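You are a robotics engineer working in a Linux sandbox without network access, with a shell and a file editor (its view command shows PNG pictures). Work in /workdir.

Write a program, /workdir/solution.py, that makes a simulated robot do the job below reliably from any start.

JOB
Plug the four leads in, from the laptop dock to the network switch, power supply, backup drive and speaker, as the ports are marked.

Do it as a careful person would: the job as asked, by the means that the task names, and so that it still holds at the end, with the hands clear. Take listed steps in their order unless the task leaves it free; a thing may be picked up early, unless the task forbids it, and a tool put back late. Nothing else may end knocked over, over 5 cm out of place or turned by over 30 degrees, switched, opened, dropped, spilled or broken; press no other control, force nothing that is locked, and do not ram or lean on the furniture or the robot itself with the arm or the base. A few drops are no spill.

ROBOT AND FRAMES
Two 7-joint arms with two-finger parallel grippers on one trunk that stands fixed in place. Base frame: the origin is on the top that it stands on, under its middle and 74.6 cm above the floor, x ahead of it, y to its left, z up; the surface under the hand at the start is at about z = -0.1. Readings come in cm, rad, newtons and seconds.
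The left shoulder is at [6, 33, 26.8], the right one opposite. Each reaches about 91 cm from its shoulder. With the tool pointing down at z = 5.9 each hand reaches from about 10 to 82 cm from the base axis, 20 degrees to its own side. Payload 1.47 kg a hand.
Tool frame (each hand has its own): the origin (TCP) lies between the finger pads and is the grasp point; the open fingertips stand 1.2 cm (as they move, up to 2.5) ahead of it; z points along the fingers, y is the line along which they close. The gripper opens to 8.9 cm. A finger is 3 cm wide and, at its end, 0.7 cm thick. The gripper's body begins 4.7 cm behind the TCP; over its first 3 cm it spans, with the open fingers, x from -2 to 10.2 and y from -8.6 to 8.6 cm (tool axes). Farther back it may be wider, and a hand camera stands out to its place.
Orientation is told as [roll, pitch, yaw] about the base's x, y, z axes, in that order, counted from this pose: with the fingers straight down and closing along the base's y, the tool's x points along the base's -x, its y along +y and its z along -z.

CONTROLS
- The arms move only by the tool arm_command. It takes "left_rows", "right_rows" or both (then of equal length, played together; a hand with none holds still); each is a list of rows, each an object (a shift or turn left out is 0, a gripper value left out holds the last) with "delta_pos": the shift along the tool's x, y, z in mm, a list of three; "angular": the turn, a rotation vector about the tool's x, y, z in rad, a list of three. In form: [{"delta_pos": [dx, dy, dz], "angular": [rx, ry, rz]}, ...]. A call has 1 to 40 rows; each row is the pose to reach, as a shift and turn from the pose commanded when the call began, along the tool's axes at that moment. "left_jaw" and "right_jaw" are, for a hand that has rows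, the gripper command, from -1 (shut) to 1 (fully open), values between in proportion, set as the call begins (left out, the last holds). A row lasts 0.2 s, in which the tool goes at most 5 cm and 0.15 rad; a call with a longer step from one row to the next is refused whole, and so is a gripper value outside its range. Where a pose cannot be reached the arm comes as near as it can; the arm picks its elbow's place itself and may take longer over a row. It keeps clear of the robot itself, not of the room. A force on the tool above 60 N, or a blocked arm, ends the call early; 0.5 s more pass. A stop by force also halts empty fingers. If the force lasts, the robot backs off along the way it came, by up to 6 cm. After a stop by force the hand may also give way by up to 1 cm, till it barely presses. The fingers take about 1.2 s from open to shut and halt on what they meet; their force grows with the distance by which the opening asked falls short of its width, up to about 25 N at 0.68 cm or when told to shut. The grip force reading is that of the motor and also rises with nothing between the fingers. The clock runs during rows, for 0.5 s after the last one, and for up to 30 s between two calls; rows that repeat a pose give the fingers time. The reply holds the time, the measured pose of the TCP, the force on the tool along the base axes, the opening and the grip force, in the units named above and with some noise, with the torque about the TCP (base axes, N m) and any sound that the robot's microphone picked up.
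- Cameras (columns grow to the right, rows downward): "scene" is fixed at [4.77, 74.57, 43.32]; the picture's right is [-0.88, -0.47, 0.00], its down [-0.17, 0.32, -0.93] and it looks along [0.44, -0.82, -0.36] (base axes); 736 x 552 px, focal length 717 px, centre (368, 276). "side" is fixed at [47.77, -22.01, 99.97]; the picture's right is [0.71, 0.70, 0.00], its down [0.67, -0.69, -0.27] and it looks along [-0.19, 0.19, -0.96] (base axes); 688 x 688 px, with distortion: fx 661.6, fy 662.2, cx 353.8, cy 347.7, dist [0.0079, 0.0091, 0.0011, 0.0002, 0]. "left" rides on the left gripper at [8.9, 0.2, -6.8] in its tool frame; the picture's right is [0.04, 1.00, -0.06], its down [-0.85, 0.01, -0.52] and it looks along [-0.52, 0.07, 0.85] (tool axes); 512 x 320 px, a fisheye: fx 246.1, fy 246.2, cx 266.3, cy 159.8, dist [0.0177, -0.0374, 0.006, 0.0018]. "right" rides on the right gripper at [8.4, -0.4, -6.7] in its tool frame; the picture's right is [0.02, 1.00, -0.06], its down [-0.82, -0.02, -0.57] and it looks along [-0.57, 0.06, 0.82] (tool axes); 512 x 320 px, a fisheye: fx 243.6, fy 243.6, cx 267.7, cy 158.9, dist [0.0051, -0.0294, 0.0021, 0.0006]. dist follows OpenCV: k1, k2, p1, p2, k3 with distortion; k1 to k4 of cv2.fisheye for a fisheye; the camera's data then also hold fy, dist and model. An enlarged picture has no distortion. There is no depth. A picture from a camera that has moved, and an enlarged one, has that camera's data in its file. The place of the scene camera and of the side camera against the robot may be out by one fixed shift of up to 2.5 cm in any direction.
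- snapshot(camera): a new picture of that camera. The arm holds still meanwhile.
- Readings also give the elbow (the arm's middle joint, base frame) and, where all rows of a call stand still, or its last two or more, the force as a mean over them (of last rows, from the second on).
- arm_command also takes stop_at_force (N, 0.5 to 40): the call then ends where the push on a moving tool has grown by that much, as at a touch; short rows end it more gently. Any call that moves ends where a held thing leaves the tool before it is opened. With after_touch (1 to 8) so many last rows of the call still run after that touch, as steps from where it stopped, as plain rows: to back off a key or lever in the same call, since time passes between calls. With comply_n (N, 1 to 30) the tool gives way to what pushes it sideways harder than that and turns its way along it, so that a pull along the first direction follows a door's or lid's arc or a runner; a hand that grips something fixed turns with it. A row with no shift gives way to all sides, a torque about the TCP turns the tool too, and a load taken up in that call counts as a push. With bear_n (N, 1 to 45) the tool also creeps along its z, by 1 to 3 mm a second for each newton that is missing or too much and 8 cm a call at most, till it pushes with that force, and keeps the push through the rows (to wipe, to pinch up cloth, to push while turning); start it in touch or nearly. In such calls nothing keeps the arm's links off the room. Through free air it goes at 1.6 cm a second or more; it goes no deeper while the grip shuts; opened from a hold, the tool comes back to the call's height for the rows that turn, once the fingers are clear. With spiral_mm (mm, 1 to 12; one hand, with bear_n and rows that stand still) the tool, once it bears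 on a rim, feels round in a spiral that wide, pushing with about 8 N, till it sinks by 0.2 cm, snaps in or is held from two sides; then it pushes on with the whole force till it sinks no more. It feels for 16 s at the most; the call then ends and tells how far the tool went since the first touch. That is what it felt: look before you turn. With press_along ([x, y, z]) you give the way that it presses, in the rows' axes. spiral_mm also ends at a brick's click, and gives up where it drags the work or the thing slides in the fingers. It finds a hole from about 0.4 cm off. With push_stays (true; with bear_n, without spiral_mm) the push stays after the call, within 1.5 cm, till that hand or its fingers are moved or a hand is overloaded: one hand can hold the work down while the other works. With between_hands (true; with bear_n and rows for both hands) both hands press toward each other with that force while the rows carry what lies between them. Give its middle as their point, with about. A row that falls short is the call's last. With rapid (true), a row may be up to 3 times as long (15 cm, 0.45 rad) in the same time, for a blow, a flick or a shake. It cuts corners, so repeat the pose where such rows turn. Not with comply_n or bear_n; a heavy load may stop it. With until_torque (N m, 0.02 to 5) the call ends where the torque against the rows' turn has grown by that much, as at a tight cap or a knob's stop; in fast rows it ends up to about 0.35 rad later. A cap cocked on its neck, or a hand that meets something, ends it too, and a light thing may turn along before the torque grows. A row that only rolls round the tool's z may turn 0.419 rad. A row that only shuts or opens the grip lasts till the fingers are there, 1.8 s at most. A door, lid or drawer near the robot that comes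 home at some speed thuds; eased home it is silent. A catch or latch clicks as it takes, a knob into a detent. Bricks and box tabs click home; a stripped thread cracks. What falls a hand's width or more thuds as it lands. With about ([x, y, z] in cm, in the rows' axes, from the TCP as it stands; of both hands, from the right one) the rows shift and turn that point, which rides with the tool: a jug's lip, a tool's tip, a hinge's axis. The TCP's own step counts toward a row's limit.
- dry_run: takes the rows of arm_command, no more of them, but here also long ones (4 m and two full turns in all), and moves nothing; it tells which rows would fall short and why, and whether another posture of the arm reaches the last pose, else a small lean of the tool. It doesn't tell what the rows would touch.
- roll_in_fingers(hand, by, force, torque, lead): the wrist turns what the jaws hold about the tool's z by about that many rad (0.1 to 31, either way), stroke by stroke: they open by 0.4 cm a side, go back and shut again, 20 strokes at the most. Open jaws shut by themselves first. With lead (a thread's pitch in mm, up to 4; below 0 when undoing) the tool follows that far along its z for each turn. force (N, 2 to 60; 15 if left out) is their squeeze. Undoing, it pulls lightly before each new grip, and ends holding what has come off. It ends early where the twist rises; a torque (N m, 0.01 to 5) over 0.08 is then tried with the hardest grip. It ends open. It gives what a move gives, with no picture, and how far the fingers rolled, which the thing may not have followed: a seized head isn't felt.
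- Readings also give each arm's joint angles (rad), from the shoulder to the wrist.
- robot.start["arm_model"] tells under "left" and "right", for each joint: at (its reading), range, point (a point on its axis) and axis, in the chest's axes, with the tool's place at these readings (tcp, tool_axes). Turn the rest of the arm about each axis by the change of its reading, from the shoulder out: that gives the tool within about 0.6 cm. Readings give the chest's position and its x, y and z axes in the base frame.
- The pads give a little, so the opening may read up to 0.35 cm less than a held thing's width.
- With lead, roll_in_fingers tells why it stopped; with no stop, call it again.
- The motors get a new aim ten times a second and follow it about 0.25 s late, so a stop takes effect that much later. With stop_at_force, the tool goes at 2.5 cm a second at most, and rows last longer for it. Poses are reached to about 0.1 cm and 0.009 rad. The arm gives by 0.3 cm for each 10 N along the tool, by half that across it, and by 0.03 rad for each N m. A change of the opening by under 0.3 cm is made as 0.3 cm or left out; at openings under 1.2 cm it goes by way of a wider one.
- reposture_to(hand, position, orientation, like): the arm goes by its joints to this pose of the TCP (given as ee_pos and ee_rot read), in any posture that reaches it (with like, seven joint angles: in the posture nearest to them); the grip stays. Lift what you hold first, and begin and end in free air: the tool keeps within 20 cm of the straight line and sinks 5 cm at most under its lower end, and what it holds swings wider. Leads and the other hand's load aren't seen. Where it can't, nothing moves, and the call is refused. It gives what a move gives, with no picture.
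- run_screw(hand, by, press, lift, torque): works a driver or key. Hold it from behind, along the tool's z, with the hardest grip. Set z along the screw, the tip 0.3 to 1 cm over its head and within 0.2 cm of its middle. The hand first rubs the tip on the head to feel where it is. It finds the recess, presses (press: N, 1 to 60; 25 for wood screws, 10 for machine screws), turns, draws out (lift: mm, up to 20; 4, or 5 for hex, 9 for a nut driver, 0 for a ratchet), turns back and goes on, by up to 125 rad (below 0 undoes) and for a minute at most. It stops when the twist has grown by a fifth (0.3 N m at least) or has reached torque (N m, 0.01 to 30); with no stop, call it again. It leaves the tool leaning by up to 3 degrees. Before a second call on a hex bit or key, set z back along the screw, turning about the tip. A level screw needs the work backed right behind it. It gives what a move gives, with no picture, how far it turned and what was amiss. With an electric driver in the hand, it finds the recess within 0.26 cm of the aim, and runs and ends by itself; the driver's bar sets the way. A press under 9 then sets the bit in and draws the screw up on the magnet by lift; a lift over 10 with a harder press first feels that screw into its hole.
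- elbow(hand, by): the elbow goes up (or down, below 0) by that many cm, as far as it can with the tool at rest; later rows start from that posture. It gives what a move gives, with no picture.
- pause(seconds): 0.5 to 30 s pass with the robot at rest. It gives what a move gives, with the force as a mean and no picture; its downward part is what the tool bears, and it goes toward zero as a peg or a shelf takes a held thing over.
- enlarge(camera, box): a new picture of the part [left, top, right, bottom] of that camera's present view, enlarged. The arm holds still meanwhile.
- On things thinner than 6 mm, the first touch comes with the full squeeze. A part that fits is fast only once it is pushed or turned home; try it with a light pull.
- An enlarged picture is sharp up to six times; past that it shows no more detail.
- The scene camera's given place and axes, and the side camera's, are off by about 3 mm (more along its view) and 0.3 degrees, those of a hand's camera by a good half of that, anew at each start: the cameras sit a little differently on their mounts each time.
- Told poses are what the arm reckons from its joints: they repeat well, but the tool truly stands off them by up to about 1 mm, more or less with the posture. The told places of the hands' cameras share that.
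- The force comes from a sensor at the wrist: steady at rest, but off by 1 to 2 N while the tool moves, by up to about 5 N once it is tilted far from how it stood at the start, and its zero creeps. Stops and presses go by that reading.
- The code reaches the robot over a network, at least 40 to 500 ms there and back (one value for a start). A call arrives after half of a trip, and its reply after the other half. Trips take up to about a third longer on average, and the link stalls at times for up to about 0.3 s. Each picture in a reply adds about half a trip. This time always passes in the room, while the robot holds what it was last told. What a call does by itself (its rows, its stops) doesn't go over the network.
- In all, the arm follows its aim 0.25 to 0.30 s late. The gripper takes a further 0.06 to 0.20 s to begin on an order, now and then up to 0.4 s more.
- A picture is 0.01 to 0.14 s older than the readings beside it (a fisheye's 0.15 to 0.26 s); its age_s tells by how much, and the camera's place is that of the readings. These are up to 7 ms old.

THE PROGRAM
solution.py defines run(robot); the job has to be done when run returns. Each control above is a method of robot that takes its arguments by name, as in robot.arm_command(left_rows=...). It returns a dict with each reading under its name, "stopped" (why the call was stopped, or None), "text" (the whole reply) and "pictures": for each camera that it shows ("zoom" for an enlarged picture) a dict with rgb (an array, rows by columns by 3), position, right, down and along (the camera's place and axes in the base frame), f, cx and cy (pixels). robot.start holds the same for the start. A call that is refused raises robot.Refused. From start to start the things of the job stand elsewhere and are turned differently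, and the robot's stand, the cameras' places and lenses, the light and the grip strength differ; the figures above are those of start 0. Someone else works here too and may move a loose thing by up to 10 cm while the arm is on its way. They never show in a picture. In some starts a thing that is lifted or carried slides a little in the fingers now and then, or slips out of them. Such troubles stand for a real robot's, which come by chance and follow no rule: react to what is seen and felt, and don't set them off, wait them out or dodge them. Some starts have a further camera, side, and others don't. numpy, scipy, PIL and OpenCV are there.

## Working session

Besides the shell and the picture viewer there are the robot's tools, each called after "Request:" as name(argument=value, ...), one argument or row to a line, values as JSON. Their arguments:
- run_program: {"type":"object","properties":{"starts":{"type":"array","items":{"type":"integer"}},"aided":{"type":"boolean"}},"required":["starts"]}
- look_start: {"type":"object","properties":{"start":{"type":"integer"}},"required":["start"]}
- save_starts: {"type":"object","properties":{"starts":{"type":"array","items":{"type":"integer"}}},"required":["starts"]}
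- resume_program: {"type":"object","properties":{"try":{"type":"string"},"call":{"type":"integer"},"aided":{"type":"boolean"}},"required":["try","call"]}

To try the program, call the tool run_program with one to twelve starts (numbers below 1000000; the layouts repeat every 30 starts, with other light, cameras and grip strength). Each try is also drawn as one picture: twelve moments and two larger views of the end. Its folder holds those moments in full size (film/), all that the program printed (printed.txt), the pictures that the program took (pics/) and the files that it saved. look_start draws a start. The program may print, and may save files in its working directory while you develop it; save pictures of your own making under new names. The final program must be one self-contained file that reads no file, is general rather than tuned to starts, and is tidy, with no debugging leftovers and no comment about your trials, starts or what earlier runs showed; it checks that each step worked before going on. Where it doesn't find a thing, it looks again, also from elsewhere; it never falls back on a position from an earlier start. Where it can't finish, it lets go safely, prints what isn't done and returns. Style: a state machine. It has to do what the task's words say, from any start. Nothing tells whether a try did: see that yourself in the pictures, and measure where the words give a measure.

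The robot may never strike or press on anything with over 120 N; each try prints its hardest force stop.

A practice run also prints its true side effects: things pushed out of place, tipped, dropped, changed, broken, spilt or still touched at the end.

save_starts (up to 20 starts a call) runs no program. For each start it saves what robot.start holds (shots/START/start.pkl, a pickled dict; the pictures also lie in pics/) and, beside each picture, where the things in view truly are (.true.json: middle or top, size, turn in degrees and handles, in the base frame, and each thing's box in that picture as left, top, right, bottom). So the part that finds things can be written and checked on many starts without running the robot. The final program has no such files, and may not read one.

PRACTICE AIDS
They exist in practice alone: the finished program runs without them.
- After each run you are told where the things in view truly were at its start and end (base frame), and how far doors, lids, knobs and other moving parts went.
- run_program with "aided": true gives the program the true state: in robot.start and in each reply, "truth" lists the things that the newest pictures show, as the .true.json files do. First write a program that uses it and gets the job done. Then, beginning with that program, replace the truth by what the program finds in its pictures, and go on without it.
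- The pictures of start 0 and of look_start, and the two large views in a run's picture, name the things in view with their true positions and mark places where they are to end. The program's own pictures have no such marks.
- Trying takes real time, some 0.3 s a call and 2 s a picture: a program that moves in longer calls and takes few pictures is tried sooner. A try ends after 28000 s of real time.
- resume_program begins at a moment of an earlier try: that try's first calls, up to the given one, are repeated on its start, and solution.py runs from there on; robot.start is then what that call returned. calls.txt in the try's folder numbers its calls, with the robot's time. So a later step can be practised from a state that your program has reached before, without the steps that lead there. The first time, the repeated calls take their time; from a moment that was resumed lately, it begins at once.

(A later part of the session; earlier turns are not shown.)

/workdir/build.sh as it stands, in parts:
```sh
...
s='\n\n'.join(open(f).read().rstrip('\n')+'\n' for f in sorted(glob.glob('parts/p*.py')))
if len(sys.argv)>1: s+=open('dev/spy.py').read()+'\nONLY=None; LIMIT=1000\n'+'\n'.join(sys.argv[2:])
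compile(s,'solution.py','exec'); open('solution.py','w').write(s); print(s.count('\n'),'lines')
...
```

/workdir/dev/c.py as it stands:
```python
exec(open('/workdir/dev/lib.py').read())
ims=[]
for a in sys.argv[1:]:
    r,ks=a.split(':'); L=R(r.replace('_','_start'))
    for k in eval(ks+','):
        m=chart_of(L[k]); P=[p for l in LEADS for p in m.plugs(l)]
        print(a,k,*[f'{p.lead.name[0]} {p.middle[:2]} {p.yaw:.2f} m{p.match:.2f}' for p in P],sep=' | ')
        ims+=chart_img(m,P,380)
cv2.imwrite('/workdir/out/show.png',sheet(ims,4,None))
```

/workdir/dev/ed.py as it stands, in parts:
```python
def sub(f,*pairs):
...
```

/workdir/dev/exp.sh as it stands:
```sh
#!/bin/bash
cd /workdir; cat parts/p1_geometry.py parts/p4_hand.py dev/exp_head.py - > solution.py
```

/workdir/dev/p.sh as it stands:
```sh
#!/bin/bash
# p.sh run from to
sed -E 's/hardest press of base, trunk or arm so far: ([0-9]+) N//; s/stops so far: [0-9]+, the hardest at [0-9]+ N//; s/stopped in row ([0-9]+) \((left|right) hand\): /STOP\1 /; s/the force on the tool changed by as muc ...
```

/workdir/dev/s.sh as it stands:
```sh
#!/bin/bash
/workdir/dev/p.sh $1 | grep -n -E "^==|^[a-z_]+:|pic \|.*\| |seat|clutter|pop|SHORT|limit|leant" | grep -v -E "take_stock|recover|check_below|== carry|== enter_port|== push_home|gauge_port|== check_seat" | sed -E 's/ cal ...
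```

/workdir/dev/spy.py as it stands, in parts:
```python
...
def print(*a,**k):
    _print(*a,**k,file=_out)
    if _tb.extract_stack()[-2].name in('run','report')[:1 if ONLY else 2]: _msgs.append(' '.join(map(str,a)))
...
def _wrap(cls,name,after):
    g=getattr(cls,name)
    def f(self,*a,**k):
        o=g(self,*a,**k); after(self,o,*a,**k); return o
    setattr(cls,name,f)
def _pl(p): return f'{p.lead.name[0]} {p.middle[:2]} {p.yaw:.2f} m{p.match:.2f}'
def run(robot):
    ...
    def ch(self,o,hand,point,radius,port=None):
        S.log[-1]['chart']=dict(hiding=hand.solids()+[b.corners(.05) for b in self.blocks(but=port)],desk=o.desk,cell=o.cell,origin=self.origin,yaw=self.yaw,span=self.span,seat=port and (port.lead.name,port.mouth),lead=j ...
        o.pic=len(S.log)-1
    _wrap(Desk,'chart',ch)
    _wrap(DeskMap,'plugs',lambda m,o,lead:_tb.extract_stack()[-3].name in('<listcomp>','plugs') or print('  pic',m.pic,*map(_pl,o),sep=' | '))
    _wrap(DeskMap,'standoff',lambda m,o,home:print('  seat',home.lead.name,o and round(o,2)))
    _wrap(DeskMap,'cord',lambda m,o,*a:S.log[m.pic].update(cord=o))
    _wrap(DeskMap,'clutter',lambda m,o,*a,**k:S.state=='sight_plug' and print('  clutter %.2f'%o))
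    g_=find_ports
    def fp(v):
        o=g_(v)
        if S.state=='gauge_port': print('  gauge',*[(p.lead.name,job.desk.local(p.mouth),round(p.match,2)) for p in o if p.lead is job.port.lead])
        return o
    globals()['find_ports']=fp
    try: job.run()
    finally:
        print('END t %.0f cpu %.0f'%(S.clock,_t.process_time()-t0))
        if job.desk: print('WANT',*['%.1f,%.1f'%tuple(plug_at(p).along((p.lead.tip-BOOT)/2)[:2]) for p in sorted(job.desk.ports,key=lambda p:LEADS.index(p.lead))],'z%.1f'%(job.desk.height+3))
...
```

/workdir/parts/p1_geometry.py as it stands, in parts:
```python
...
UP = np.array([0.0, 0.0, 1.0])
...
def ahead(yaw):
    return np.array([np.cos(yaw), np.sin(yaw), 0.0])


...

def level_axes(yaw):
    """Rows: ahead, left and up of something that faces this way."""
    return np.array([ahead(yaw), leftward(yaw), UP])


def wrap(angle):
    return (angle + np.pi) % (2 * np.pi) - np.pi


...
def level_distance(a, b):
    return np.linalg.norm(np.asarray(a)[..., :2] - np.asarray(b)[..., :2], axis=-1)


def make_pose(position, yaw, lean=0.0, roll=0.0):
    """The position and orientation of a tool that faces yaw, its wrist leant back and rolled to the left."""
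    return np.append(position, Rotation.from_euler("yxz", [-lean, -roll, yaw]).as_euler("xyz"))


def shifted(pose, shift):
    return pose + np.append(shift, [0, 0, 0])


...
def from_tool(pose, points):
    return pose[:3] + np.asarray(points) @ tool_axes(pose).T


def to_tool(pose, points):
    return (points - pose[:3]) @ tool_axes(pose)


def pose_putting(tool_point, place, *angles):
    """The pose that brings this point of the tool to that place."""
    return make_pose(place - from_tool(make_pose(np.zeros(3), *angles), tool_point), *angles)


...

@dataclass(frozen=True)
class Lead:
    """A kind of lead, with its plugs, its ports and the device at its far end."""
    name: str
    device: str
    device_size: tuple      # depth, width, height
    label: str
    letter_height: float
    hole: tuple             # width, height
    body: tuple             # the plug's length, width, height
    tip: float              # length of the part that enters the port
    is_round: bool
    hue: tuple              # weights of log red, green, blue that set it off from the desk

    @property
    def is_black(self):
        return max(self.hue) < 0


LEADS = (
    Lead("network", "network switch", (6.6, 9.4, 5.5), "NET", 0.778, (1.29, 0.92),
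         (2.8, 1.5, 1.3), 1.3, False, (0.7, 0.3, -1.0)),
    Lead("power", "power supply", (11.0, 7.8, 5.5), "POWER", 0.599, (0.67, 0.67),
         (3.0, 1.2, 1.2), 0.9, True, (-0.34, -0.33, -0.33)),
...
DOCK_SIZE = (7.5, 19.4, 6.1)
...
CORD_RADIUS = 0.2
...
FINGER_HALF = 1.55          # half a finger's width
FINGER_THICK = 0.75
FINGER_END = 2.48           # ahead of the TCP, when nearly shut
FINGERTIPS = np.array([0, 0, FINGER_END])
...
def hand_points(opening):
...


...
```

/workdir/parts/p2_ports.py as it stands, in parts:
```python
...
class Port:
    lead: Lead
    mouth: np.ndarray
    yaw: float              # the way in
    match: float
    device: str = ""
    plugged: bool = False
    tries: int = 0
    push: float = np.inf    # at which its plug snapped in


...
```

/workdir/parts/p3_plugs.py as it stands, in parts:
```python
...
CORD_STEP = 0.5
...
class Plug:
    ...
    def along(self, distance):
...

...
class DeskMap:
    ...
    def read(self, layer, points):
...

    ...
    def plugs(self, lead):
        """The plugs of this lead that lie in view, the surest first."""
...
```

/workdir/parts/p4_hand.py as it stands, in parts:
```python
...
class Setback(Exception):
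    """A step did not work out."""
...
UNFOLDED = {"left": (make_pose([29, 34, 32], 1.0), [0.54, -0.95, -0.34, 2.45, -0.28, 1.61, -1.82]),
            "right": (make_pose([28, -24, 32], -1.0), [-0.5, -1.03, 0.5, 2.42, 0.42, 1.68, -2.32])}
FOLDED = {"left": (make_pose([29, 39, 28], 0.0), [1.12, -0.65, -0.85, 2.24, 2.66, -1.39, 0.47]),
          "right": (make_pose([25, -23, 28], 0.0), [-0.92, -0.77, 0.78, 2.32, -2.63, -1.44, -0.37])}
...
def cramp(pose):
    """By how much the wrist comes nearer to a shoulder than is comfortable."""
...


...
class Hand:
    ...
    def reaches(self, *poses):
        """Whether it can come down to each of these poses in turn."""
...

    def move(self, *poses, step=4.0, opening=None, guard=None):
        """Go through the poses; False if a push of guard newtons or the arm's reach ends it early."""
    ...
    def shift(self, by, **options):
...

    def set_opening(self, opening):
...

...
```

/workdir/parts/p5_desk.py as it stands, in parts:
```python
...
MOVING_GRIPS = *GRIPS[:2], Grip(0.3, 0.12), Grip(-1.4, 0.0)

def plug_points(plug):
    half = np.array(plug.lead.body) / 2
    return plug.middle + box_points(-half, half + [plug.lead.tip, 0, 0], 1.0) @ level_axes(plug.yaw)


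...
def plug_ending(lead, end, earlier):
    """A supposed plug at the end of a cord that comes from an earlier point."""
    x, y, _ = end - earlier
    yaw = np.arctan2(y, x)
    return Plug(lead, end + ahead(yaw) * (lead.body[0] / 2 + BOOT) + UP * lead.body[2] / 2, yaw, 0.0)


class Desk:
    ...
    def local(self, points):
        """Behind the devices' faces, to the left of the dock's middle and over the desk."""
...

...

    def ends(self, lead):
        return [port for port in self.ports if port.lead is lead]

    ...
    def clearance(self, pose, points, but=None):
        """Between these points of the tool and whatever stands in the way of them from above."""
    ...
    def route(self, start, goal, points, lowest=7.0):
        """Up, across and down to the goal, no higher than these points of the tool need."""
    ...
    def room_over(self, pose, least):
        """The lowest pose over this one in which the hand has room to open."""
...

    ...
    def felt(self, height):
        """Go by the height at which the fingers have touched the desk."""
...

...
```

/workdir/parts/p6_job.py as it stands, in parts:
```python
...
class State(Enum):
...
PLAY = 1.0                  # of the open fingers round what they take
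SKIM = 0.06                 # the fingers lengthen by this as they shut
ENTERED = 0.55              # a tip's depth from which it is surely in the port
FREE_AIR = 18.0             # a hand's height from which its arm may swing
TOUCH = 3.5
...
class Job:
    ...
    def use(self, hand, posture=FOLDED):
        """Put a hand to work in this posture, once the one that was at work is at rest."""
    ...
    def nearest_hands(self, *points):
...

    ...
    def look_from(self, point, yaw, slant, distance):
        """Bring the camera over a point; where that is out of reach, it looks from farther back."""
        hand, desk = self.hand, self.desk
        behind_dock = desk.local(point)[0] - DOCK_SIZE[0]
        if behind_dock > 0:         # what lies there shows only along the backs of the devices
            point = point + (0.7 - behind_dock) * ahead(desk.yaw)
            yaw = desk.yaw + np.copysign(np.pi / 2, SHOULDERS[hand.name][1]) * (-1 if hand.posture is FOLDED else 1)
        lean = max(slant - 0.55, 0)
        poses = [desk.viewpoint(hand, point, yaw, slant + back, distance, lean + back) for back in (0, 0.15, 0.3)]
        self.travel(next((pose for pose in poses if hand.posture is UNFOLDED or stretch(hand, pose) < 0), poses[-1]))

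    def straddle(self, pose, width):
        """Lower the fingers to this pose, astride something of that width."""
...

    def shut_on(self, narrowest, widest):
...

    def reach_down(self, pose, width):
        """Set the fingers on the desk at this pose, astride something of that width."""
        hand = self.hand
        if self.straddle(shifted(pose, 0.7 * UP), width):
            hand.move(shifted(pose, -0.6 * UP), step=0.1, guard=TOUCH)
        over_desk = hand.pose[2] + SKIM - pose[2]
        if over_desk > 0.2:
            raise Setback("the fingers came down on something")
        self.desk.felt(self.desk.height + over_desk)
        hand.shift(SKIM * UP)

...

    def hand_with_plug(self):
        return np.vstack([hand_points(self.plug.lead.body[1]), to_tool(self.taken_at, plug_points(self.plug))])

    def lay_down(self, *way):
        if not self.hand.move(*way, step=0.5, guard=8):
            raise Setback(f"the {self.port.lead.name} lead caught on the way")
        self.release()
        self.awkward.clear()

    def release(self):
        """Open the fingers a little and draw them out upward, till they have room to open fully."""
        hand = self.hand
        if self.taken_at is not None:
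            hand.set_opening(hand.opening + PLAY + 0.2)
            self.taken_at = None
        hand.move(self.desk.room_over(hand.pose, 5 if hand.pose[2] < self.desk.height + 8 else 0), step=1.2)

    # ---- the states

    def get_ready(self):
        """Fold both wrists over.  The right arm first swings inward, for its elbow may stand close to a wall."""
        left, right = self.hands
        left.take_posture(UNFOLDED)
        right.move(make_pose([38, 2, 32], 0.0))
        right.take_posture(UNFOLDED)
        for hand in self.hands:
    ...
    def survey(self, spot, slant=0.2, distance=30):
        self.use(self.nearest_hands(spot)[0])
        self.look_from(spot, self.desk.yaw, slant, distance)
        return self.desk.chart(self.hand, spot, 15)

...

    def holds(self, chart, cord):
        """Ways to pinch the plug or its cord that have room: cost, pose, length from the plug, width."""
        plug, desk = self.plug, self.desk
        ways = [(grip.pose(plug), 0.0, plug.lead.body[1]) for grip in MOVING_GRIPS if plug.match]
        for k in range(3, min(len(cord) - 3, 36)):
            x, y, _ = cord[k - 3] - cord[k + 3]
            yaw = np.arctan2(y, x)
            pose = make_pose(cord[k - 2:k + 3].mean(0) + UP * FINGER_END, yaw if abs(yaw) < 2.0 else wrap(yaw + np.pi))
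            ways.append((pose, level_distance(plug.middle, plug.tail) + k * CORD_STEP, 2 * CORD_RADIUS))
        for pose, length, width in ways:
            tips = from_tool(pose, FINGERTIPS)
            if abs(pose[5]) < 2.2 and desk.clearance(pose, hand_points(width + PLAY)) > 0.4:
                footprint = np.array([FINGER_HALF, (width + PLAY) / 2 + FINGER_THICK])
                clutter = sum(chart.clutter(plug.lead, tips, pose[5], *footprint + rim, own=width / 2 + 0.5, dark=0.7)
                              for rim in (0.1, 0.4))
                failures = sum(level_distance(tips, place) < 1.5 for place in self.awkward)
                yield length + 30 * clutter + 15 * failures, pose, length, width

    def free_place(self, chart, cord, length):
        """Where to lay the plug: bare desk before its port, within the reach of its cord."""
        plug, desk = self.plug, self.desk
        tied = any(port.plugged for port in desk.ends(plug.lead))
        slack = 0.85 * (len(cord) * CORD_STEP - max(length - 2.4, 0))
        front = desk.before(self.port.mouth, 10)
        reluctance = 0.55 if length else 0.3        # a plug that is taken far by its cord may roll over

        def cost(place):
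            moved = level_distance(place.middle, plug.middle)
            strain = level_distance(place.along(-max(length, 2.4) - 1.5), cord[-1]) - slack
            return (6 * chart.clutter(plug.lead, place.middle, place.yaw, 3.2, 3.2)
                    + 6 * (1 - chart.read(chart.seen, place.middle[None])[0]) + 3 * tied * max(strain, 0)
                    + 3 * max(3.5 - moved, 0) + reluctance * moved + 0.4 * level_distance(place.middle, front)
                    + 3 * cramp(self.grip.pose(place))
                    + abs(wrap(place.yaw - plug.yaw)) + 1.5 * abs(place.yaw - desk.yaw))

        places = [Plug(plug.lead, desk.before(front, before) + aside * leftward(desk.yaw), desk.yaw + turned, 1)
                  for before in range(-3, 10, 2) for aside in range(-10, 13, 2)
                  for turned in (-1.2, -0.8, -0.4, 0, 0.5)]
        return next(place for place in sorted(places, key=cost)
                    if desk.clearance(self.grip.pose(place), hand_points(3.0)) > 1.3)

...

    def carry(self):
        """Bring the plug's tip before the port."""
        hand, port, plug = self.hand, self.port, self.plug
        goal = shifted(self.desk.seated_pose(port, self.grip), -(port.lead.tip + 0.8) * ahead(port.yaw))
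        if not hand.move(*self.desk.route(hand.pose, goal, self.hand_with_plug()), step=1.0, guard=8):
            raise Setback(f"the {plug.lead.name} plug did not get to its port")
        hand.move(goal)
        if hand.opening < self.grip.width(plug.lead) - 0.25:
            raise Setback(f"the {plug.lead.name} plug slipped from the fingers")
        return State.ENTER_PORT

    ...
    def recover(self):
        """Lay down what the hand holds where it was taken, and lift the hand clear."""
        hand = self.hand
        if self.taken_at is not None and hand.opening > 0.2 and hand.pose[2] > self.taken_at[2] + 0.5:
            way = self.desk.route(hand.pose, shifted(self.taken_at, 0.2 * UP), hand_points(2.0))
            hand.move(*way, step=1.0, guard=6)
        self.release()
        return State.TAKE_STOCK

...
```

View /workdir/out/show.png

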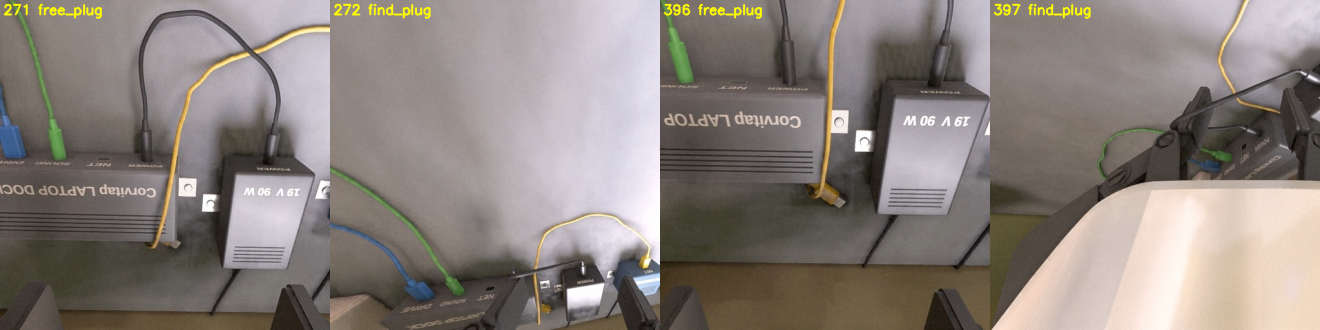

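```bash
cd /workdir && python - <<'E'
import sys; sys.path.insert(0,'dev')
from ed import sub
sub('parts/p1_geometry.py',
("""def level_axes(yaw):""","""def bearing(vector):
    return np.arctan2(vector[1], vector[0])


def level_axes(yaw):"""))
sub('parts/p2_ports.py',("""    tries: int = 0
""","""    tries: int = 0
    moves: int = 0          # how often its plug was laid elsewhere
"""))
sub('parts/p5_desk.py',
("""    x, y, _ = end - earlier
    yaw = np.arctan2(y, x)
""","""    yaw = bearing(end - earlier)
"""),
("""def plug_points(plug):""",'''@dataclass
class Hold:
    """A way to pinch a loose plug, or its cord at some length from it, in order to lay it elsewhere."""
    plug: Plug
    pose: np.ndarray
    length: float = 0.0

    @property
    def width(self):
        return 2 * CORD_RADIUS if self.length else self.plug.lead.body[1]

    def laying(self, place):
        """The last two poses of the way to a place.  A cord is laid backward, so that the plug trails straight."""
        if self.length:
            is_reversed = ahead(self.pose[5]) @ (self.plug.middle - self.pose[:3]) < 0
            yaw = np.clip(place.yaw + is_reversed * np.copysign(np.pi, self.pose[5]), -2.0, 2.0)
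            last = make_pose(np.append(place.along(-self.length)[:2], self.pose[2]), yaw)
        else:
            last = pose_putting(to_tool(self.pose, self.plug.middle), place.middle, place.yaw, -self.pose[4])
        return shifted(last, 3.5 * UP + min(self.length, 3.5) * ahead(place.yaw)), shifted(last, 0.3 * UP)


def plug_points(plug):'''),
("""    def ends(self, lead):""","""    def behind_dock(self, point):
        return self.local(point)[0] - DOCK_SIZE[0]

    def ends(self, lead):"""))
sub('parts/p6_job.py',
("FREE_AIR = 18.0 ","OVER_CORDS = 6.0            # a hand's height over the desk at which it clears the plugged cords\nFREE_AIR = 18.0 "),
("""        behind_dock = desk.local(point)[0] - DOCK_SIZE[0]
        if behind_dock > 0:         # what lies there shows only along the backs of the devices
            point = point + (0.7 - behind_dock) * ahead(desk.yaw)
""","""        if desk.behind_dock(point) > 0:         # what lies there shows only along the backs of the devices
            point = point + (1.5 - desk.behind_dock(point)) * ahead(desk.yaw)
"""),
("""        self.use(self.nearest_hands(spot)[0])
        self.look_from(spot""","""        self.use(self.nearest_hands(spot)[0], UNFOLDED if self.desk.behind_dock(spot) > 0 else FOLDED)
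        self.look_from(spot"""),
(("    def reach_down(self","    def hand_with_plug"),'''    def reach_down(self, pose, width, leeway=0.2):
        """Set the fingers on the desk at this pose, or within the leeway of it, astride something of that width."""
        hand = self.hand
        if self.straddle(shifted(pose, 0.7 * UP), width):
            hand.move(shifted(pose, -0.6 * UP), step=0.1, guard=TOUCH)
        over_desk = hand.pose[2] + SKIM - pose[2]
        if over_desk > leeway:
            raise Setback("the fingers came down on something")
        if over_desk < CORD_RADIUS:
            self.desk.felt(self.desk.height + over_desk)
        hand.shift(SKIM * UP)

    def pinch(self, hold):
        """A plug's body is tall enough to be pinched even where a finger stands on a cord."""
        self.awkward.append(from_tool(hold.pose, FINGERTIPS))
        if hold.length:
            self.reach_down(hold.pose, hold.width)
            self.shut_on(0.1, hold.width + 0.45)
        else:
            self.reach_down(hold.pose, hold.width, leeway=0.58)
            self.shut_on(hold.plug.lead.body[2] - 0.3, hold.width + 0.55)

'''),
(("    def lay_down(self","    # ---- the states"),'''    def lay_down(self, hold, place):
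        hand, (over, last) = self.hand, hold.laying(place)
        points = hand_points(hold.width) if hold.length else self.hand_with_plug()
        hand.move(*self.desk.route(hand.pose, over, points, OVER_CORDS), last, step=0.5, guard=8)
        if np.linalg.norm(hand.pose[:3] - last[:3]) > 2:
            raise Setback(f"the {place.lead.name} lead caught on the way")
        self.release()
        self.awkward.clear()

    def release(self):
        """Open the fingers a little and draw them out upward, till they have room to open fully."""
        hand = self.hand
        if self.taken_at is not None:
            hand.set_opening(hand.opening + PLAY + 0.2)
            self.taken_at = None
        for _ in range(4):
            least = 5 if hand.pose[2] < self.desk.height + 8 else 0
            if hand.move(self.desk.room_over(hand.pose, least), step=0.5, guard=10) or not hand.stopped:
                break
            hand.shift(2 * ahead(bearing(hand.force)), step=0.3, guard=6)       # slacken a cord that a finger caught

'''),
(("    def holds(self","    def carry(self"),'''    def holds(self, chart, cord):
        """The ways to pinch the plug or its cord that have room, the most promising first."""
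        plug = self.plug
        holds = [Hold(plug, grip.pose(plug)) for grip in MOVING_GRIPS if plug.match]
        for k in range(3, min(len(cord) - 3, 36)):
            yaw = bearing(cord[k - 3] - cord[k + 3])
            pose = make_pose(cord[k - 2:k + 3].mean(0) + UP * FINGER_END, yaw if abs(yaw) < 2.0 else wrap(yaw + np.pi))
            holds.append(Hold(plug, pose, level_distance(plug.middle, plug.tail) + k * CORD_STEP))

        def cost(hold):
            tips = from_tool(hold.pose, FINGERTIPS)
            footprint = np.array([FINGER_HALF, (hold.width + PLAY) / 2 + FINGER_THICK])
            clutter = sum(chart.clutter(plug.lead, tips, hold.pose[5], *footprint + rim, hold.width / 2 + 0.5, dark=0.7)
                          for rim in (0.1, 0.4))
            failures = sum(level_distance(tips, place) < 1.5 for place in self.awkward)
            return hold.length + (30 if hold.length else 5) * clutter + 15 * failures

        return sorted((hold for hold in holds if abs(hold.pose[5]) < 2.2
                       and self.desk.clearance(hold.pose, hand_points(hold.width + PLAY)) > 0.4), key=cost)

    def free_place(self, chart, cord, hold):
        """Where to lay the plug: bare desk before its port, within the reach of its cord."""
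        plug, desk = self.plug, self.desk
        tied = any(port.plugged for port in desk.ends(plug.lead))
        slack = 0.85 * (len(cord) * CORD_STEP - max(hold.length - 2.4, 0))
        front = desk.before(self.port.mouth, 10) + UP * plug.lead.body[2] / 2
        least = min(3.5 + 1.5 * self.port.moves, 8)

        def cost(place):
            moved = level_distance(place.middle, plug.middle)
            strain = level_distance(place.along(-max(hold.length, 2.4) - 1.5), cord[-1]) - slack
            unpulled = abs(wrap(place.yaw - bearing(plug.middle - place.middle)))       # a cord cannot push
            return (6 * chart.clutter(plug.lead, place.middle, place.yaw, 3.2, 3.2, dark=0.3)
                    + 6 * (1 - chart.read(chart.seen, place.middle[None])[0]) + 3 * tied * max(strain, 0)
                    + 3 * max(least - moved, 0) + 0.3 * moved + 0.4 * level_distance(place.middle, front)
                    + hold.length * (0.3 * unpulled + 0.02 * moved) + 3 * cramp(self.grip.pose(place))
                    + abs(wrap(place.yaw - plug.yaw)) + 1.5 * abs(place.yaw - desk.yaw))

        places = [Plug(plug.lead, front + [-before, aside, 0] @ level_axes(desk.yaw), desk.yaw + turned, 1)
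                  for before in range(-3, 12, 2) for aside in range(-10, 13, 2)
                  for turned in (-1.2, -0.8, -0.4, 0, 0.5)]
        for place in sorted(places, key=cost):
            if all(desk.clearance(pose, hand_points(3.0)) > 1.3 for pose in (self.grip.pose(place), *hold.laying(place))):
                return place
        raise Setback(f"there is no room to lay the {plug.lead.name} plug")

    def free_plug(self):
        """Move a plug that cannot be taken as it lies to a free place, by its body or its cord."""
        is_behind = self.desk.behind_dock(self.plug.middle) > 0
        chart = self.survey(self.plug.along(0 if is_behind else -4))
        doubt = 1.0 if self.plug.match else 5.0
        self.plug = next((plug for plug in chart.plugs(self.plug.lead)
                          if level_distance(plug.middle, self.plug.middle) < doubt), self.plug)
        cord = chart.cord(self.plug)
        holds = self.holds(chart, cord)
        for posture, hand, hold in product((FOLDED, UNFOLDED), self.nearest_hands(self.plug.middle), holds):
            if self.use(hand, posture).reaches(hold.pose):
                place = self.free_place(chart, cord, hold)
                if hand.reaches(hold.pose, *hold.laying(place)):
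                    self.pinch(hold)
                    self.port.moves += 1
                    self.lay_down(hold, place)
                    return State.TAKE_STOCK
        self.mistaken.append(self.plug.middle)
        raise Setback(f"there is no room to take the {self.plug.lead.name} lead")

    def pick(self):
        plug, width = self.plug, self.grip.width(self.plug.lead)
        self.awkward.append(plug.middle)
        self.reach_down(self.grip.pose(plug), max(width, 1.0))
        self.shut_on(width - 0.13, width + 0.17)
        self.awkward.pop()
        return State.CARRY

'''),
("shifted(self.taken_at, 0.2 * UP), hand_points(2.0))","shifted(self.taken_at, 0.2 * UP), hand_points(2.0), OVER_CORDS)"))
sub('dev/spy.py',("    g_=find_ports\n","    _wrap(Job,'free_place',lambda j,o,c,k,h:print('  hold len %.1f'%h.length,_pl(j.plug),'->',_pl(o)))\n    g_=find_ports\n"))
E
sed -i 's/|seat|clutter|/|seat|hold len|clutter|/' dev/s.sh; grep -n "arctan2" parts/*.py | cut -c1-120; ./build.sh dev "LIMIT=1500"
```

```text
parts/p1_geometry.py:35:    return np.arctan2(vector[1], vector[0])
1611 lines
unused: []
long lines: 1
```

Request:
run_program(
  starts=[232,233,239],
)

```text
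start 232: the program ran to its end; ended at 1563 s after 805 calls; force stops 0; side effects: none; picture: runs/052_start232/film.png
truly, at the start (base frame, cm): network lead middle [45.2, 6.7, 2.5]; network plug middle [60.4, -3.9, 0.5], turned -63.0 degrees; network plug middle [46.6, 24.4, 0.5], turned -65.0 degrees; power lead middle [36.7, 10.9, 0.4]; power plug middle [46.4, 4.0, 0.4], turned -120.0 degrees; power plug middle [40.7, 13.4, 0.5], turned -123.0 degrees; drive lead middle [31.8, -10.6, 0.1]; drive plug middle [39.7, -12.3, 0.3], turned -154.0 degrees; drive plug middle [32.3, -21.2, 0.3], turned -149.0 degrees; sound lead middle [31.0, -13.4, 0.1]; sound plug middle [43.0, -1.3, 0.4], turned -146.0 degrees; sound plug middle [41.5, -27.1, 0.4], turned -69.0 degrees
truly, at the end (base frame, cm): network lead middle [47.1, 18.6, 2.2]; network plug middle [60.5, 7.2, 0.5], turned -72.0 degrees; network plug middle [47.5, 32.9, 2.8], turned -90.0 degrees; power lead middle [39.5, 20.9, 1.3]; power plug middle [36.6, 17.4, 0.7], turned -21.0 degrees; power plug middle [47.4, 18.3, 2.8], turned 91.0 degrees; drive lead middle [40.5, -13.6, 1.7]; drive plug middle [47.7, -7.2, 2.8], turned -90.0 degrees; drive plug middle [47.9, -19.7, 2.8], turned -89.0 degrees; sound lead middle [31.0, -13.4, 0.1]; sound plug middle [43.0, -1.3, 0.4], turned -146.0 degrees; sound plug middle [41.5, -27.1, 0.4], turned -69.0 degrees
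F.nCFCFCFCCC.pFFFF.F..d.d
free_plug: the fingers came down on something x3; follow_cord: no room to look x3; free_plug: the power lead caught on the way x2; pick: the fingers came down on something x2; Not done: the network lead is not plugged into the laptop dock.; Not done: the power lead is not plugged into the laptop dock.; Not done: the sound lead is not plugged into the laptop dock.; Not done: the sound lead is not plugged into the speaker.; END t 1563 cpu 213; WANT 47.5,1.7 47.3,32.8 47.4,5.9 47.2,18.3 47.6,-7.3 47.8,-19.7 47.8,-2.9 48.3,-34.1 z2.9 x1

start 233: the program ran to its end; ended at 671 s after 337 calls; force stops 0; side effects: none; picture: runs/052_start233/film.png
truly, at the start (base frame, cm): network lead middle [26.1, 14.5, -0.2]; network plug middle [41.2, -2.3, 0.2], turned -91.0 degrees; network plug middle [34.1, 25.5, 0.2], turned -112.0 degrees; power lead middle [28.9, 14.1, -0.1]; power plug middle [29.3, 6.1, 0.2], turned -142.0 degrees; power plug middle [39.0, 11.5, 0.2], turned -104.0 degrees; drive lead middle [26.8, -14.2, 0.0]; drive plug middle [27.7, -4.4, 0.1], turned -31.0 degrees; drive plug middle [36.2, -16.8, 0.1], turned -121.0 degrees; sound lead middle [30.1, -20.3, -0.1]; sound plug middle [38.5, -12.5, 0.2], turned -145.0 degrees; sound plug middle [43.7, -37.6, 0.2], turned -138.0 degrees
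truly, at the end (base frame, cm): network lead middle [31.1, 15.7, 0.6]; network plug middle [44.4, 0.5, 2.6], turned -87.0 degrees; network plug middle [42.6, 31.8, 2.6], turned -86.0 degrees; power lead middle [36.3, 10.4, 1.1]; power plug middle [43.9, 4.9, 2.6], turned -86.0 degrees; power plug middle [43.2, 17.3, 2.6], turned -86.0 degrees; drive lead middle [40.8, -11.1, 2.4]; drive plug middle [44.6, -8.1, 2.6], turned -91.0 degrees; drive plug middle [45.4, -20.6, 2.6], turned -88.0 degrees; sound lead middle [33.4, -20.2, 0.5]; sound plug middle [44.8, -3.9, 2.6], turned -86.0 degrees; sound plug middle [46.6, -35.1, 2.6], turned -87.0 degrees
.n.nF.p.p.d.dF.sF.sRs
free_plug: the sound lead caught on the way; END t 671 cpu 45; WANT 44.1,0.4 42.4,31.7 43.7,4.9 43.0,17.2 44.5,-8.2 45.3,-20.6 44.6,-3.8 46.5,-35.1 z2.7 x1

start 239: the program ran to its end; ended at 1529 s after 969 calls; force stops 0; side effects: none; picture: runs/052_start239/film.png
truly, at the start (base frame, cm): network lead middle [20.5, 19.0, -0.2]; network plug middle [31.4, -1.1, 0.1], turned -126.0 degrees; network plug middle [34.1, 33.1, 0.1], turned -87.0 degrees; power lead middle [35.0, 24.1, -0.3]; power plug middle [39.2, 15.3, 0.1], turned -114.0 degrees; power plug middle [44.3, 26.6, 0.1], turned -114.0 degrees; drive lead middle [26.3, 3.7, -0.3]; drive plug middle [35.2, 7.5, 0.0], turned -106.0 degrees; drive plug middle [31.7, -4.4, 0.0], turned -106.0 degrees; sound lead middle [22.8, -7.3, -0.2]; sound plug middle [41.7, 5.4, 0.1], turned -115.0 degrees; sound plug middle [28.7, -23.1, 0.1], turned -115.0 degrees
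truly, at the end (base frame, cm): network lead middle [26.8, 20.4, 0.2]; network plug middle [43.3, 3.3, 2.5], turned -104.0 degrees; network plug middle [33.6, 37.7, 0.2], turned -92.0 degrees; power lead middle [38.3, 15.5, 1.4]; power plug middle [44.1, 7.7, 2.4], turned -104.0 degrees; power plug middle [47.0, 19.7, 2.4], turned -104.0 degrees; drive lead middle [25.4, 3.9, 0.3]; drive plug middle [33.5, -3.2, 0.1], turned -123.0 degrees; drive plug middle [25.1, -1.5, 0.3], turned -163.0 degrees; sound lead middle [28.0, -10.3, 0.5]; sound plug middle [42.3, -0.9, 2.5], turned -104.0 degrees; sound plug middle [34.9, -31.3, 2.5], turned -104.0 degrees
.s.sRsFF.nFFFCFFFFF.p.pFFF.FF
pick: the fingers came down on something; Not done: the network lead is not plugged into the network switch.; Not done: the drive lead is not plugged into the laptop dock.; Not done: the drive lead is not plugged into the backup drive.; END t 1529 cpu 151; WANT 43.1,3.4 50.6,33.8 43.9,7.8 46.9,19.8 40.9,-5.1 37.9,-17.2 42.3,-0.9 34.9,-31.4 z2.6 x1
```

```bash
cd /workdir && dev/s.sh 052_239 | grep -E "hold len" | cut -c1-100; python dev/holds.py 052_239 0,1,2,3,4,5,6,7,10,11,12,13
```

```text
167: hold len 12.8 n [31.3 -1.41] -0.51 m0.96 -> n [29.32 4.68] -0.63 m1.00
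206: hold len 3.8 n [28.74 2.49] -0.78 m0.97 -> n [31.18 12.45] -0.23 m1.00
317: hold len 0.0 n [33.7 33.29] -0.25 m0.80 -> n [38.6 34.62] -0.23 m1.00
385: hold len 4.8 n [38.69 34.67] -0.20 m0.72 -> n [32.75 36. ] -0.23 m1.00
430: hold len 0.0 n [32.78 36.21] -0.20 m0.71 -> n [40.52 34.15] -0.23 m1.00
485: hold len 8.8 n [44.17 32.75] -0.27 m0.00 -> n [37.56 38.98] 0.27 m1.00
552: hold len 6.3 n [33.8 37.93] 0.25 m0.64 -> n [40.55 34.16] 0.27 m1.00
622: hold len 0.0 n [40.57 34.24] 0.21 m0.60 -> n [33.24 37.98] -0.23 m1.00
690: hold len 0.0 n [33.29 37.69] -0.03 m0.71 -> n [40.57 34.13] -0.23 m1.00
759: hold len 0.0 n [40.57 34.1 ] -0.23 m0.69 -> n [33.24 37.96] -0.23 m1.00
861: hold len 9.9 d [35.1 7.58] -0.28 m0.88 -> d [31.63 -2.92] 0.27 m1.00
863: hold len 10.4 d [35.1 7.58] -0.28 m0.88 -> d [31.63 -2.92] 0.27 m1.00
865: hold len 10.9 d [35.1 7.58] -0.28 m0.88 -> d [31.63 -2.92] 0.27 m1.00
867: hold len 11.4 d [35.1 7.58] -0.28 m0.88 -> d [33.57 -3.39] -0.23 m1.00
882: hold len 0.0 d [35.1 7.58] -0.28 m0.88 -> d [33.57 -3.39] -0.23 m1.00
884: hold len 0.0 d [35.1 7.58] -0.28 m0.88 -> d [33.57 -3.39] -0.23 m1.00
887: hold len 0.0 d [35.1 7.58] -0.28 m0.88 -> d [33.57 -3.39] -0.23 m1.00
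889: hold len 9.4 d [35.1 7.58] -0.28 m0.88 -> d [31.63 -2.92] 0.27 m1.00
891: hold len 0.0 d [35.1 7.58] -0.28 m0.88 -> d [33.57 -3.39] -0.23 m1.00
896: hold len 8.9 d [35.1 7.58] -0.28 m0.88 -> d [31.63 -2.92] 0.27 m1.00
898: hold len 8.4 d [35.1 7.58] -0.28 m0.88 -> d [29.68 -2.46] -0.23 m1.00
900: hold len 7.9 d [35.1 7.58] -0.28 m0.88 -> d [29.68 -2.46] -0.23 m1.00
902: hold len 3.9 d [35.1 7.58] -0.28 m0.88 -> d [31.63 -2.92] -0.23 m1.00
904: hold len 7.4 d [35.1 7.58] -0.28 m0.88 -> d [29.68 -2.46] -0.23 m1.00
906: hold len 4.4 d [35.1 7.58] -0.28 m0.88 -> d [31.63 -2.92] -0.23 m1.00
908: hold len 4.9 d [35.1 7.58] -0.28 m0.88 -> d [31.63 -2.92] -0.23 m1.00
910: hold len 5.4 d [35.1 7.58] -0.28 m0.88 -> d [31.63 -2.92] -0.23 m1.00
912: hold len 5.9 d [35.1 7.58] -0.28 m0.88 -> d [31.63 -2.92] -0.23 m1.00
914: hold len 6.9 d [35.1 7.58] -0.28 m0.88 -> d [31.63 -2.92] -0.23 m1.00
916: hold len 6.4 d [35.1 7.58] -0.28 m0.88 -> d [31.63 -2.92] -0.23 m1.00
919: hold len 9.9 d [35.1 7.58] -0.28 m0.88 -> d [31.63 -2.92] 0.27 m1.00
958: hold len 0.0 d [29.71 1.07] 0.59 m0.92 -> d [31.15 -4.81] -0.23 m1.00
987: hold len 0.0 d [29.71 1.07] 0.59 m0.92 -> d [31.15 -4.81] -0.23 m1.00
1020: hold len 0.0 d [31.42 -4.9 ] -0.22 m0.79 -> d [ 27.79 -10.21] -0.23 m1.00
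1069: hold len 9.9 d [27.9 -6.16] 0.67 m0.87 -> d [24.3 0.93] -0.63 m1.00
1105: hold len 0.0 d [24.54 -3.74] -1.17 m0.89 -> d [33.58 -3.39] -0.23 m1.00
```

View /workdir/out/show.png

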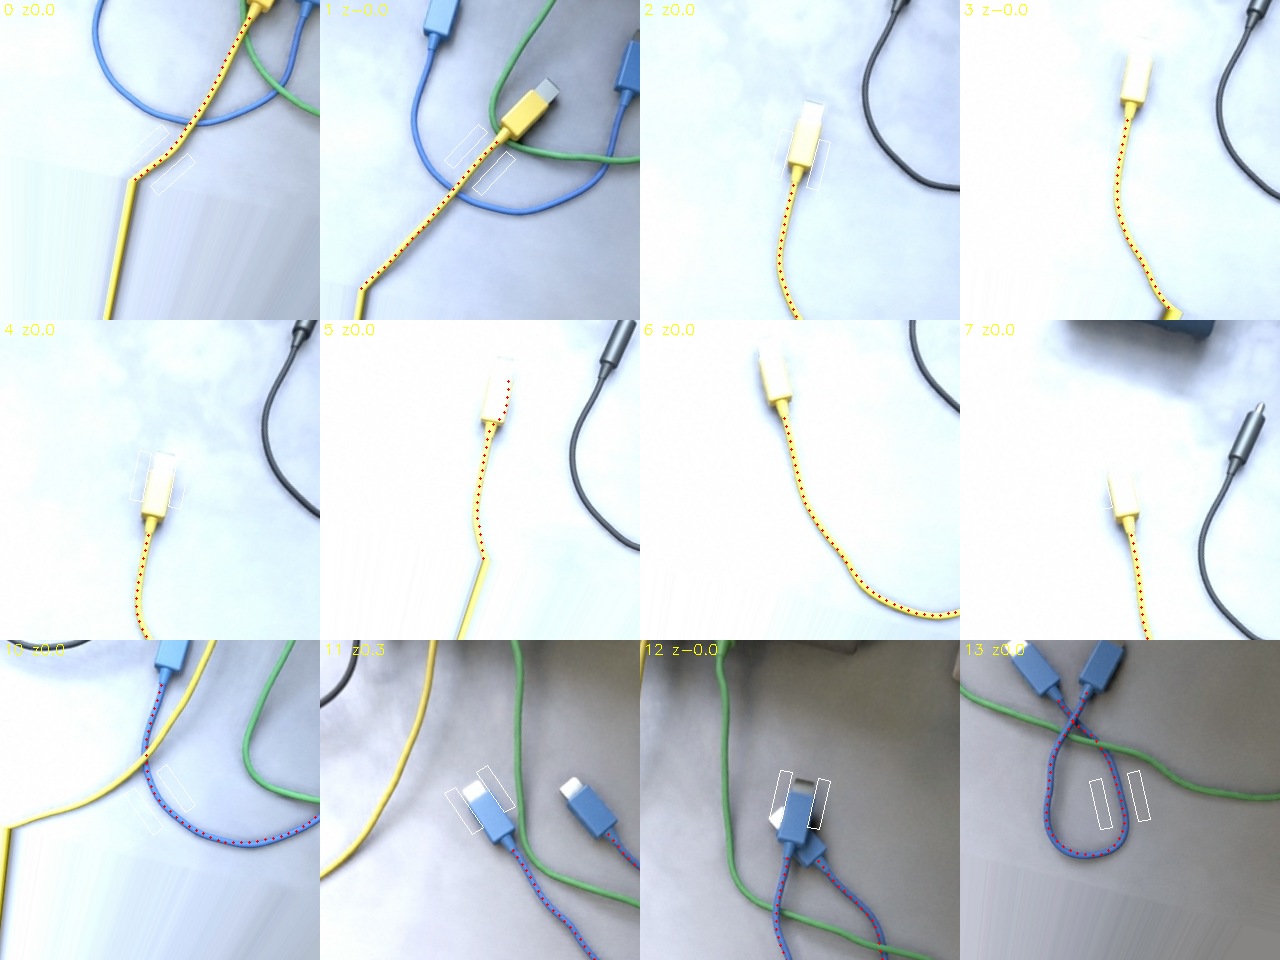

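```bash
cd /workdir && dev/s.sh 052_239 | awk -F: '$1>290 && $1<432' | grep -v find_plug | grep -E -A5 "sight" | cut -c1-80 | head -24; dev/p.sh 052_239 861 864 | cut -c1-170; dev/p.sh 052_239 882 884 | cut -c1-170
```

```text
302:== sight_plug c247 p77 network network switch
308: pic | 79 | n [33.86 33.25] -0.25 m0.65
310: pic | 80 | n [33.81 33.24] -0.24 m0.63
312: pic | 81 | n [33.84 33.25] -0.24 m0.74
313: clutter 0.68
314:== free_plug c257 p82 network network switch
--
370:== sight_plug c309 p99 network network switch
374: pic | 100 | n [38.75 34.63] -0.19 m0.67
376: pic | 101 | n [38.71 34.66] -0.20 m0.61
378: pic | 102 | n [38.72 34.63] -0.21 m0.70
380: pic | 103 | n [38.8 34.63] -0.20 m0.77
381: clutter 1.19
--
415:== sight_plug c348 p114 network network switch
421: pic | 116 | n [32.54 36.26] -0.21 m0.57
423: pic | 117 | n [32.86 36.15] -0.22 m0.72
426: clutter 1.15
427:== free_plug c358 p119 network network switch
429: pic | 119 | n [32.78 36.21] -0.20 m0.71
 hold len 9.9 d [35.1 7.58] -0.28 m0.88 -> d [31.63 -2.92] 0.27 m1.00
 dry left hand would fall short: row 3, 4, 5, 6 (row 3: joint 1 at its end (1 is at the shoulder); short by 10.7 cm and 0.244 rad; another posture of the arm reaches the 
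 hold len 10.4 d [35.1 7.58] -0.28 m0.88 -> d [31.63 -2.92] 0.27 m1.00
 dry left hand would fall short: row 3, 4, 5, 6 (row 3: joint 1 at its end (1 is at the shoulder); short by 10.9 cm and 0.332 rad; another posture of the arm reaches the 
 hold len 0.0 d [35.1 7.58] -0.28 m0.88 -> d [33.57 -3.39] -0.23 m1.00
 dry left hand would fall short: row 3, 4, 5, 6 (row 3: joint 1 at its end (1 is at the shoulder); short by 6.7 cm and 0.017 rad; another posture of the arm reaches the l
 hold len 0.0 d [35.1 7.58] -0.28 m0.88 -> d [33.57 -3.39] -0.23 m1.00
```

```bash
cd /workdir && python dev/c.py 052_239:81,103 | cut -c1-150; dev/p.sh 052_232 94 150 | grep -v "^ pic | [0-9]*$" | cut -c1-115 | sed -n 10,42p
```

```text
052_239:81,103 | 81 | n [33.82 33.26] -0.24 m0.73
052_239:81,103 | 103 | n [38.79 34.63] -0.20 m0.76
 104 l [38.98 32.42 6.15] [ 0. -0. 0.32] [ 0.3 -0.3 0. ] 2.52 E47 J2.3,-0.9
 105 l [39.03 32.39 3.08] [ 0. -0. 0.32] [ 0.4 -0.3 0.1] 2.52 g7.0 E46 J2.3,-0.8
 106 l [39.03 32.45 2.32] [0. 0. 0.33] [0.3 0.3 0.8] 2.52 g3.5 E46 J2.3,-0.8 STOP10 touch
 107 l [39.03 32.45 2.33] [0. 0. 0.33] [0.1 0. 0.4] 2.52 E46 J2.3,-0.8
 108 l [39.04 32.44 2.43] [0. 0. 0.33] [ 0.1 -0.1 0. ] 1.53 E46 J2.3,-0.8
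 touch [-0.09 -0.1 ]
== carry call 108 t 186 pic 43 network network switch
 109 l [-2.07 -0.04 -0.06] [0. 0.01 0.02] [ 0.3 -0.2 -0.2] 1.5 g8 E48 J2.1,-1.0
 110 l [-2.14 0.06 -0.05] [-0. 0. 0.01] [ 0.1 -0.1 0.1] 1.5 E48 J2.1,-1.0
== enter_port call 110 t 193 pic 43 network network switch
 111 l [-0.97 -0. 0.11] [-0. -0. 0.01] [0.1 0.3 0.6] 1.5 g3.5 E48 J2.0,-1.0 STOP15 touch
 112 l [-0.44 0.02 0.11] [0. 0.01 0.01] [-9.41 -0.56 3.2 ] 1.5 b10.0 E48 J2.0,-1.1
== push_home call 112 t 199 pic 43 network network switch
 113 l [-0.27 0.03 0.14] [0. 0.02 0.01] [-18.3 0.08 3.8 ] 1.5 b18.0 E48 J2.0,-1.1
 114 l [-0.25 0.03 0.14] [0. 0.02 0.01] [-26.89 0.91 6.1 ] 1.5 b26.0 E48 J2.0,-1.1
 115 l [0.22 0.02 0.03] [0. 0.02 0.01] [-16.91 -0.85 -1.8 ] 1.5 b18.0 ROCK E48 J2.0,-1.1 heard: snap
 116 l [0.21 0.03 0.02] [-0. 0.01 0.01] [ 0.59 -0.61 -3. ] 1.5 g3.5 E48 J2.0,-1.1 STOP5 touch
 117 l [0.21 0.02 0.21] [0. 0. 0.01] [-0. -0.1 -0.1] 2.69 E48 J2.0,-1.1
 118 l [0.14 0.04 5.23] [0. 0. 0.01] [ 0.1 -0. -0.2] 2.69 g10 E48 J1.9,-1.2
== check_seat call 118 t 214 pic 43 network network switch
 119 l [50.92 32.44 13.87] [-0.01 -0. 0.02] [0.2 0. 0. ] 8.87 E46 J1.7,-1.3
 seat network -0.2
== take_stock call 120 t 216 pic 44 network network switch
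== find_plug call 120 t 216 pic 44
 121 l [37.33 4.97 24.9 ] [0. 0. 0.02] [ 0.4 0. -0.1] 8.87 E30 J1.6,-1.4
 123 l [37.22 28.25 25.03] [ 0. -0. 0.01] [ 0.5 0. -0.2] 8.87 E48 J2.1,-1.4
 125 l [46.46 5.99 26.52] [-0. -0.14 0.01] [ 0.5 0.1 -0.4] 8.87 E30 J1.4,-1.7 left SHORT: row 8 (row 8: joint 1, 6 
 126 l [46.51 5.95 26.56] [-0.01 -0.14 0.01] [ 0.5 0. -0.3] 8.87 E30 J1.4,-1.7 left SHORT: row 2 (row 2: joint 1, 6
 128 l [51.6 30.42 26.25] [-0. -0. 0.02] [ 0.4 -0.5 -0.3] 8.87 E43 J1.4,-1.6
 130 l [29.96 7.08 26.13] [0. 0. 0.02] [ 0.5 0. -0.1] 8.87 E33 J1.9,-1.3
 132 l [30.04 26.01 26.12] [-0. 0. 0.02] [ 0.3 -0.3 -0.1] 8.87 E49 J2.3,-1.4
 134 l [29. 38.99 28.01] [ 0. 0. -0.] [ 0.3 -0.3 0. ] 8.87 E54 J2.3,-1.5
 135 l [36.95 10.52 57. ] [ 1.6 0.63 -2.36] [ 0.4 1.9 -1.4] 8.87 E50 J2.5,-0.1
```

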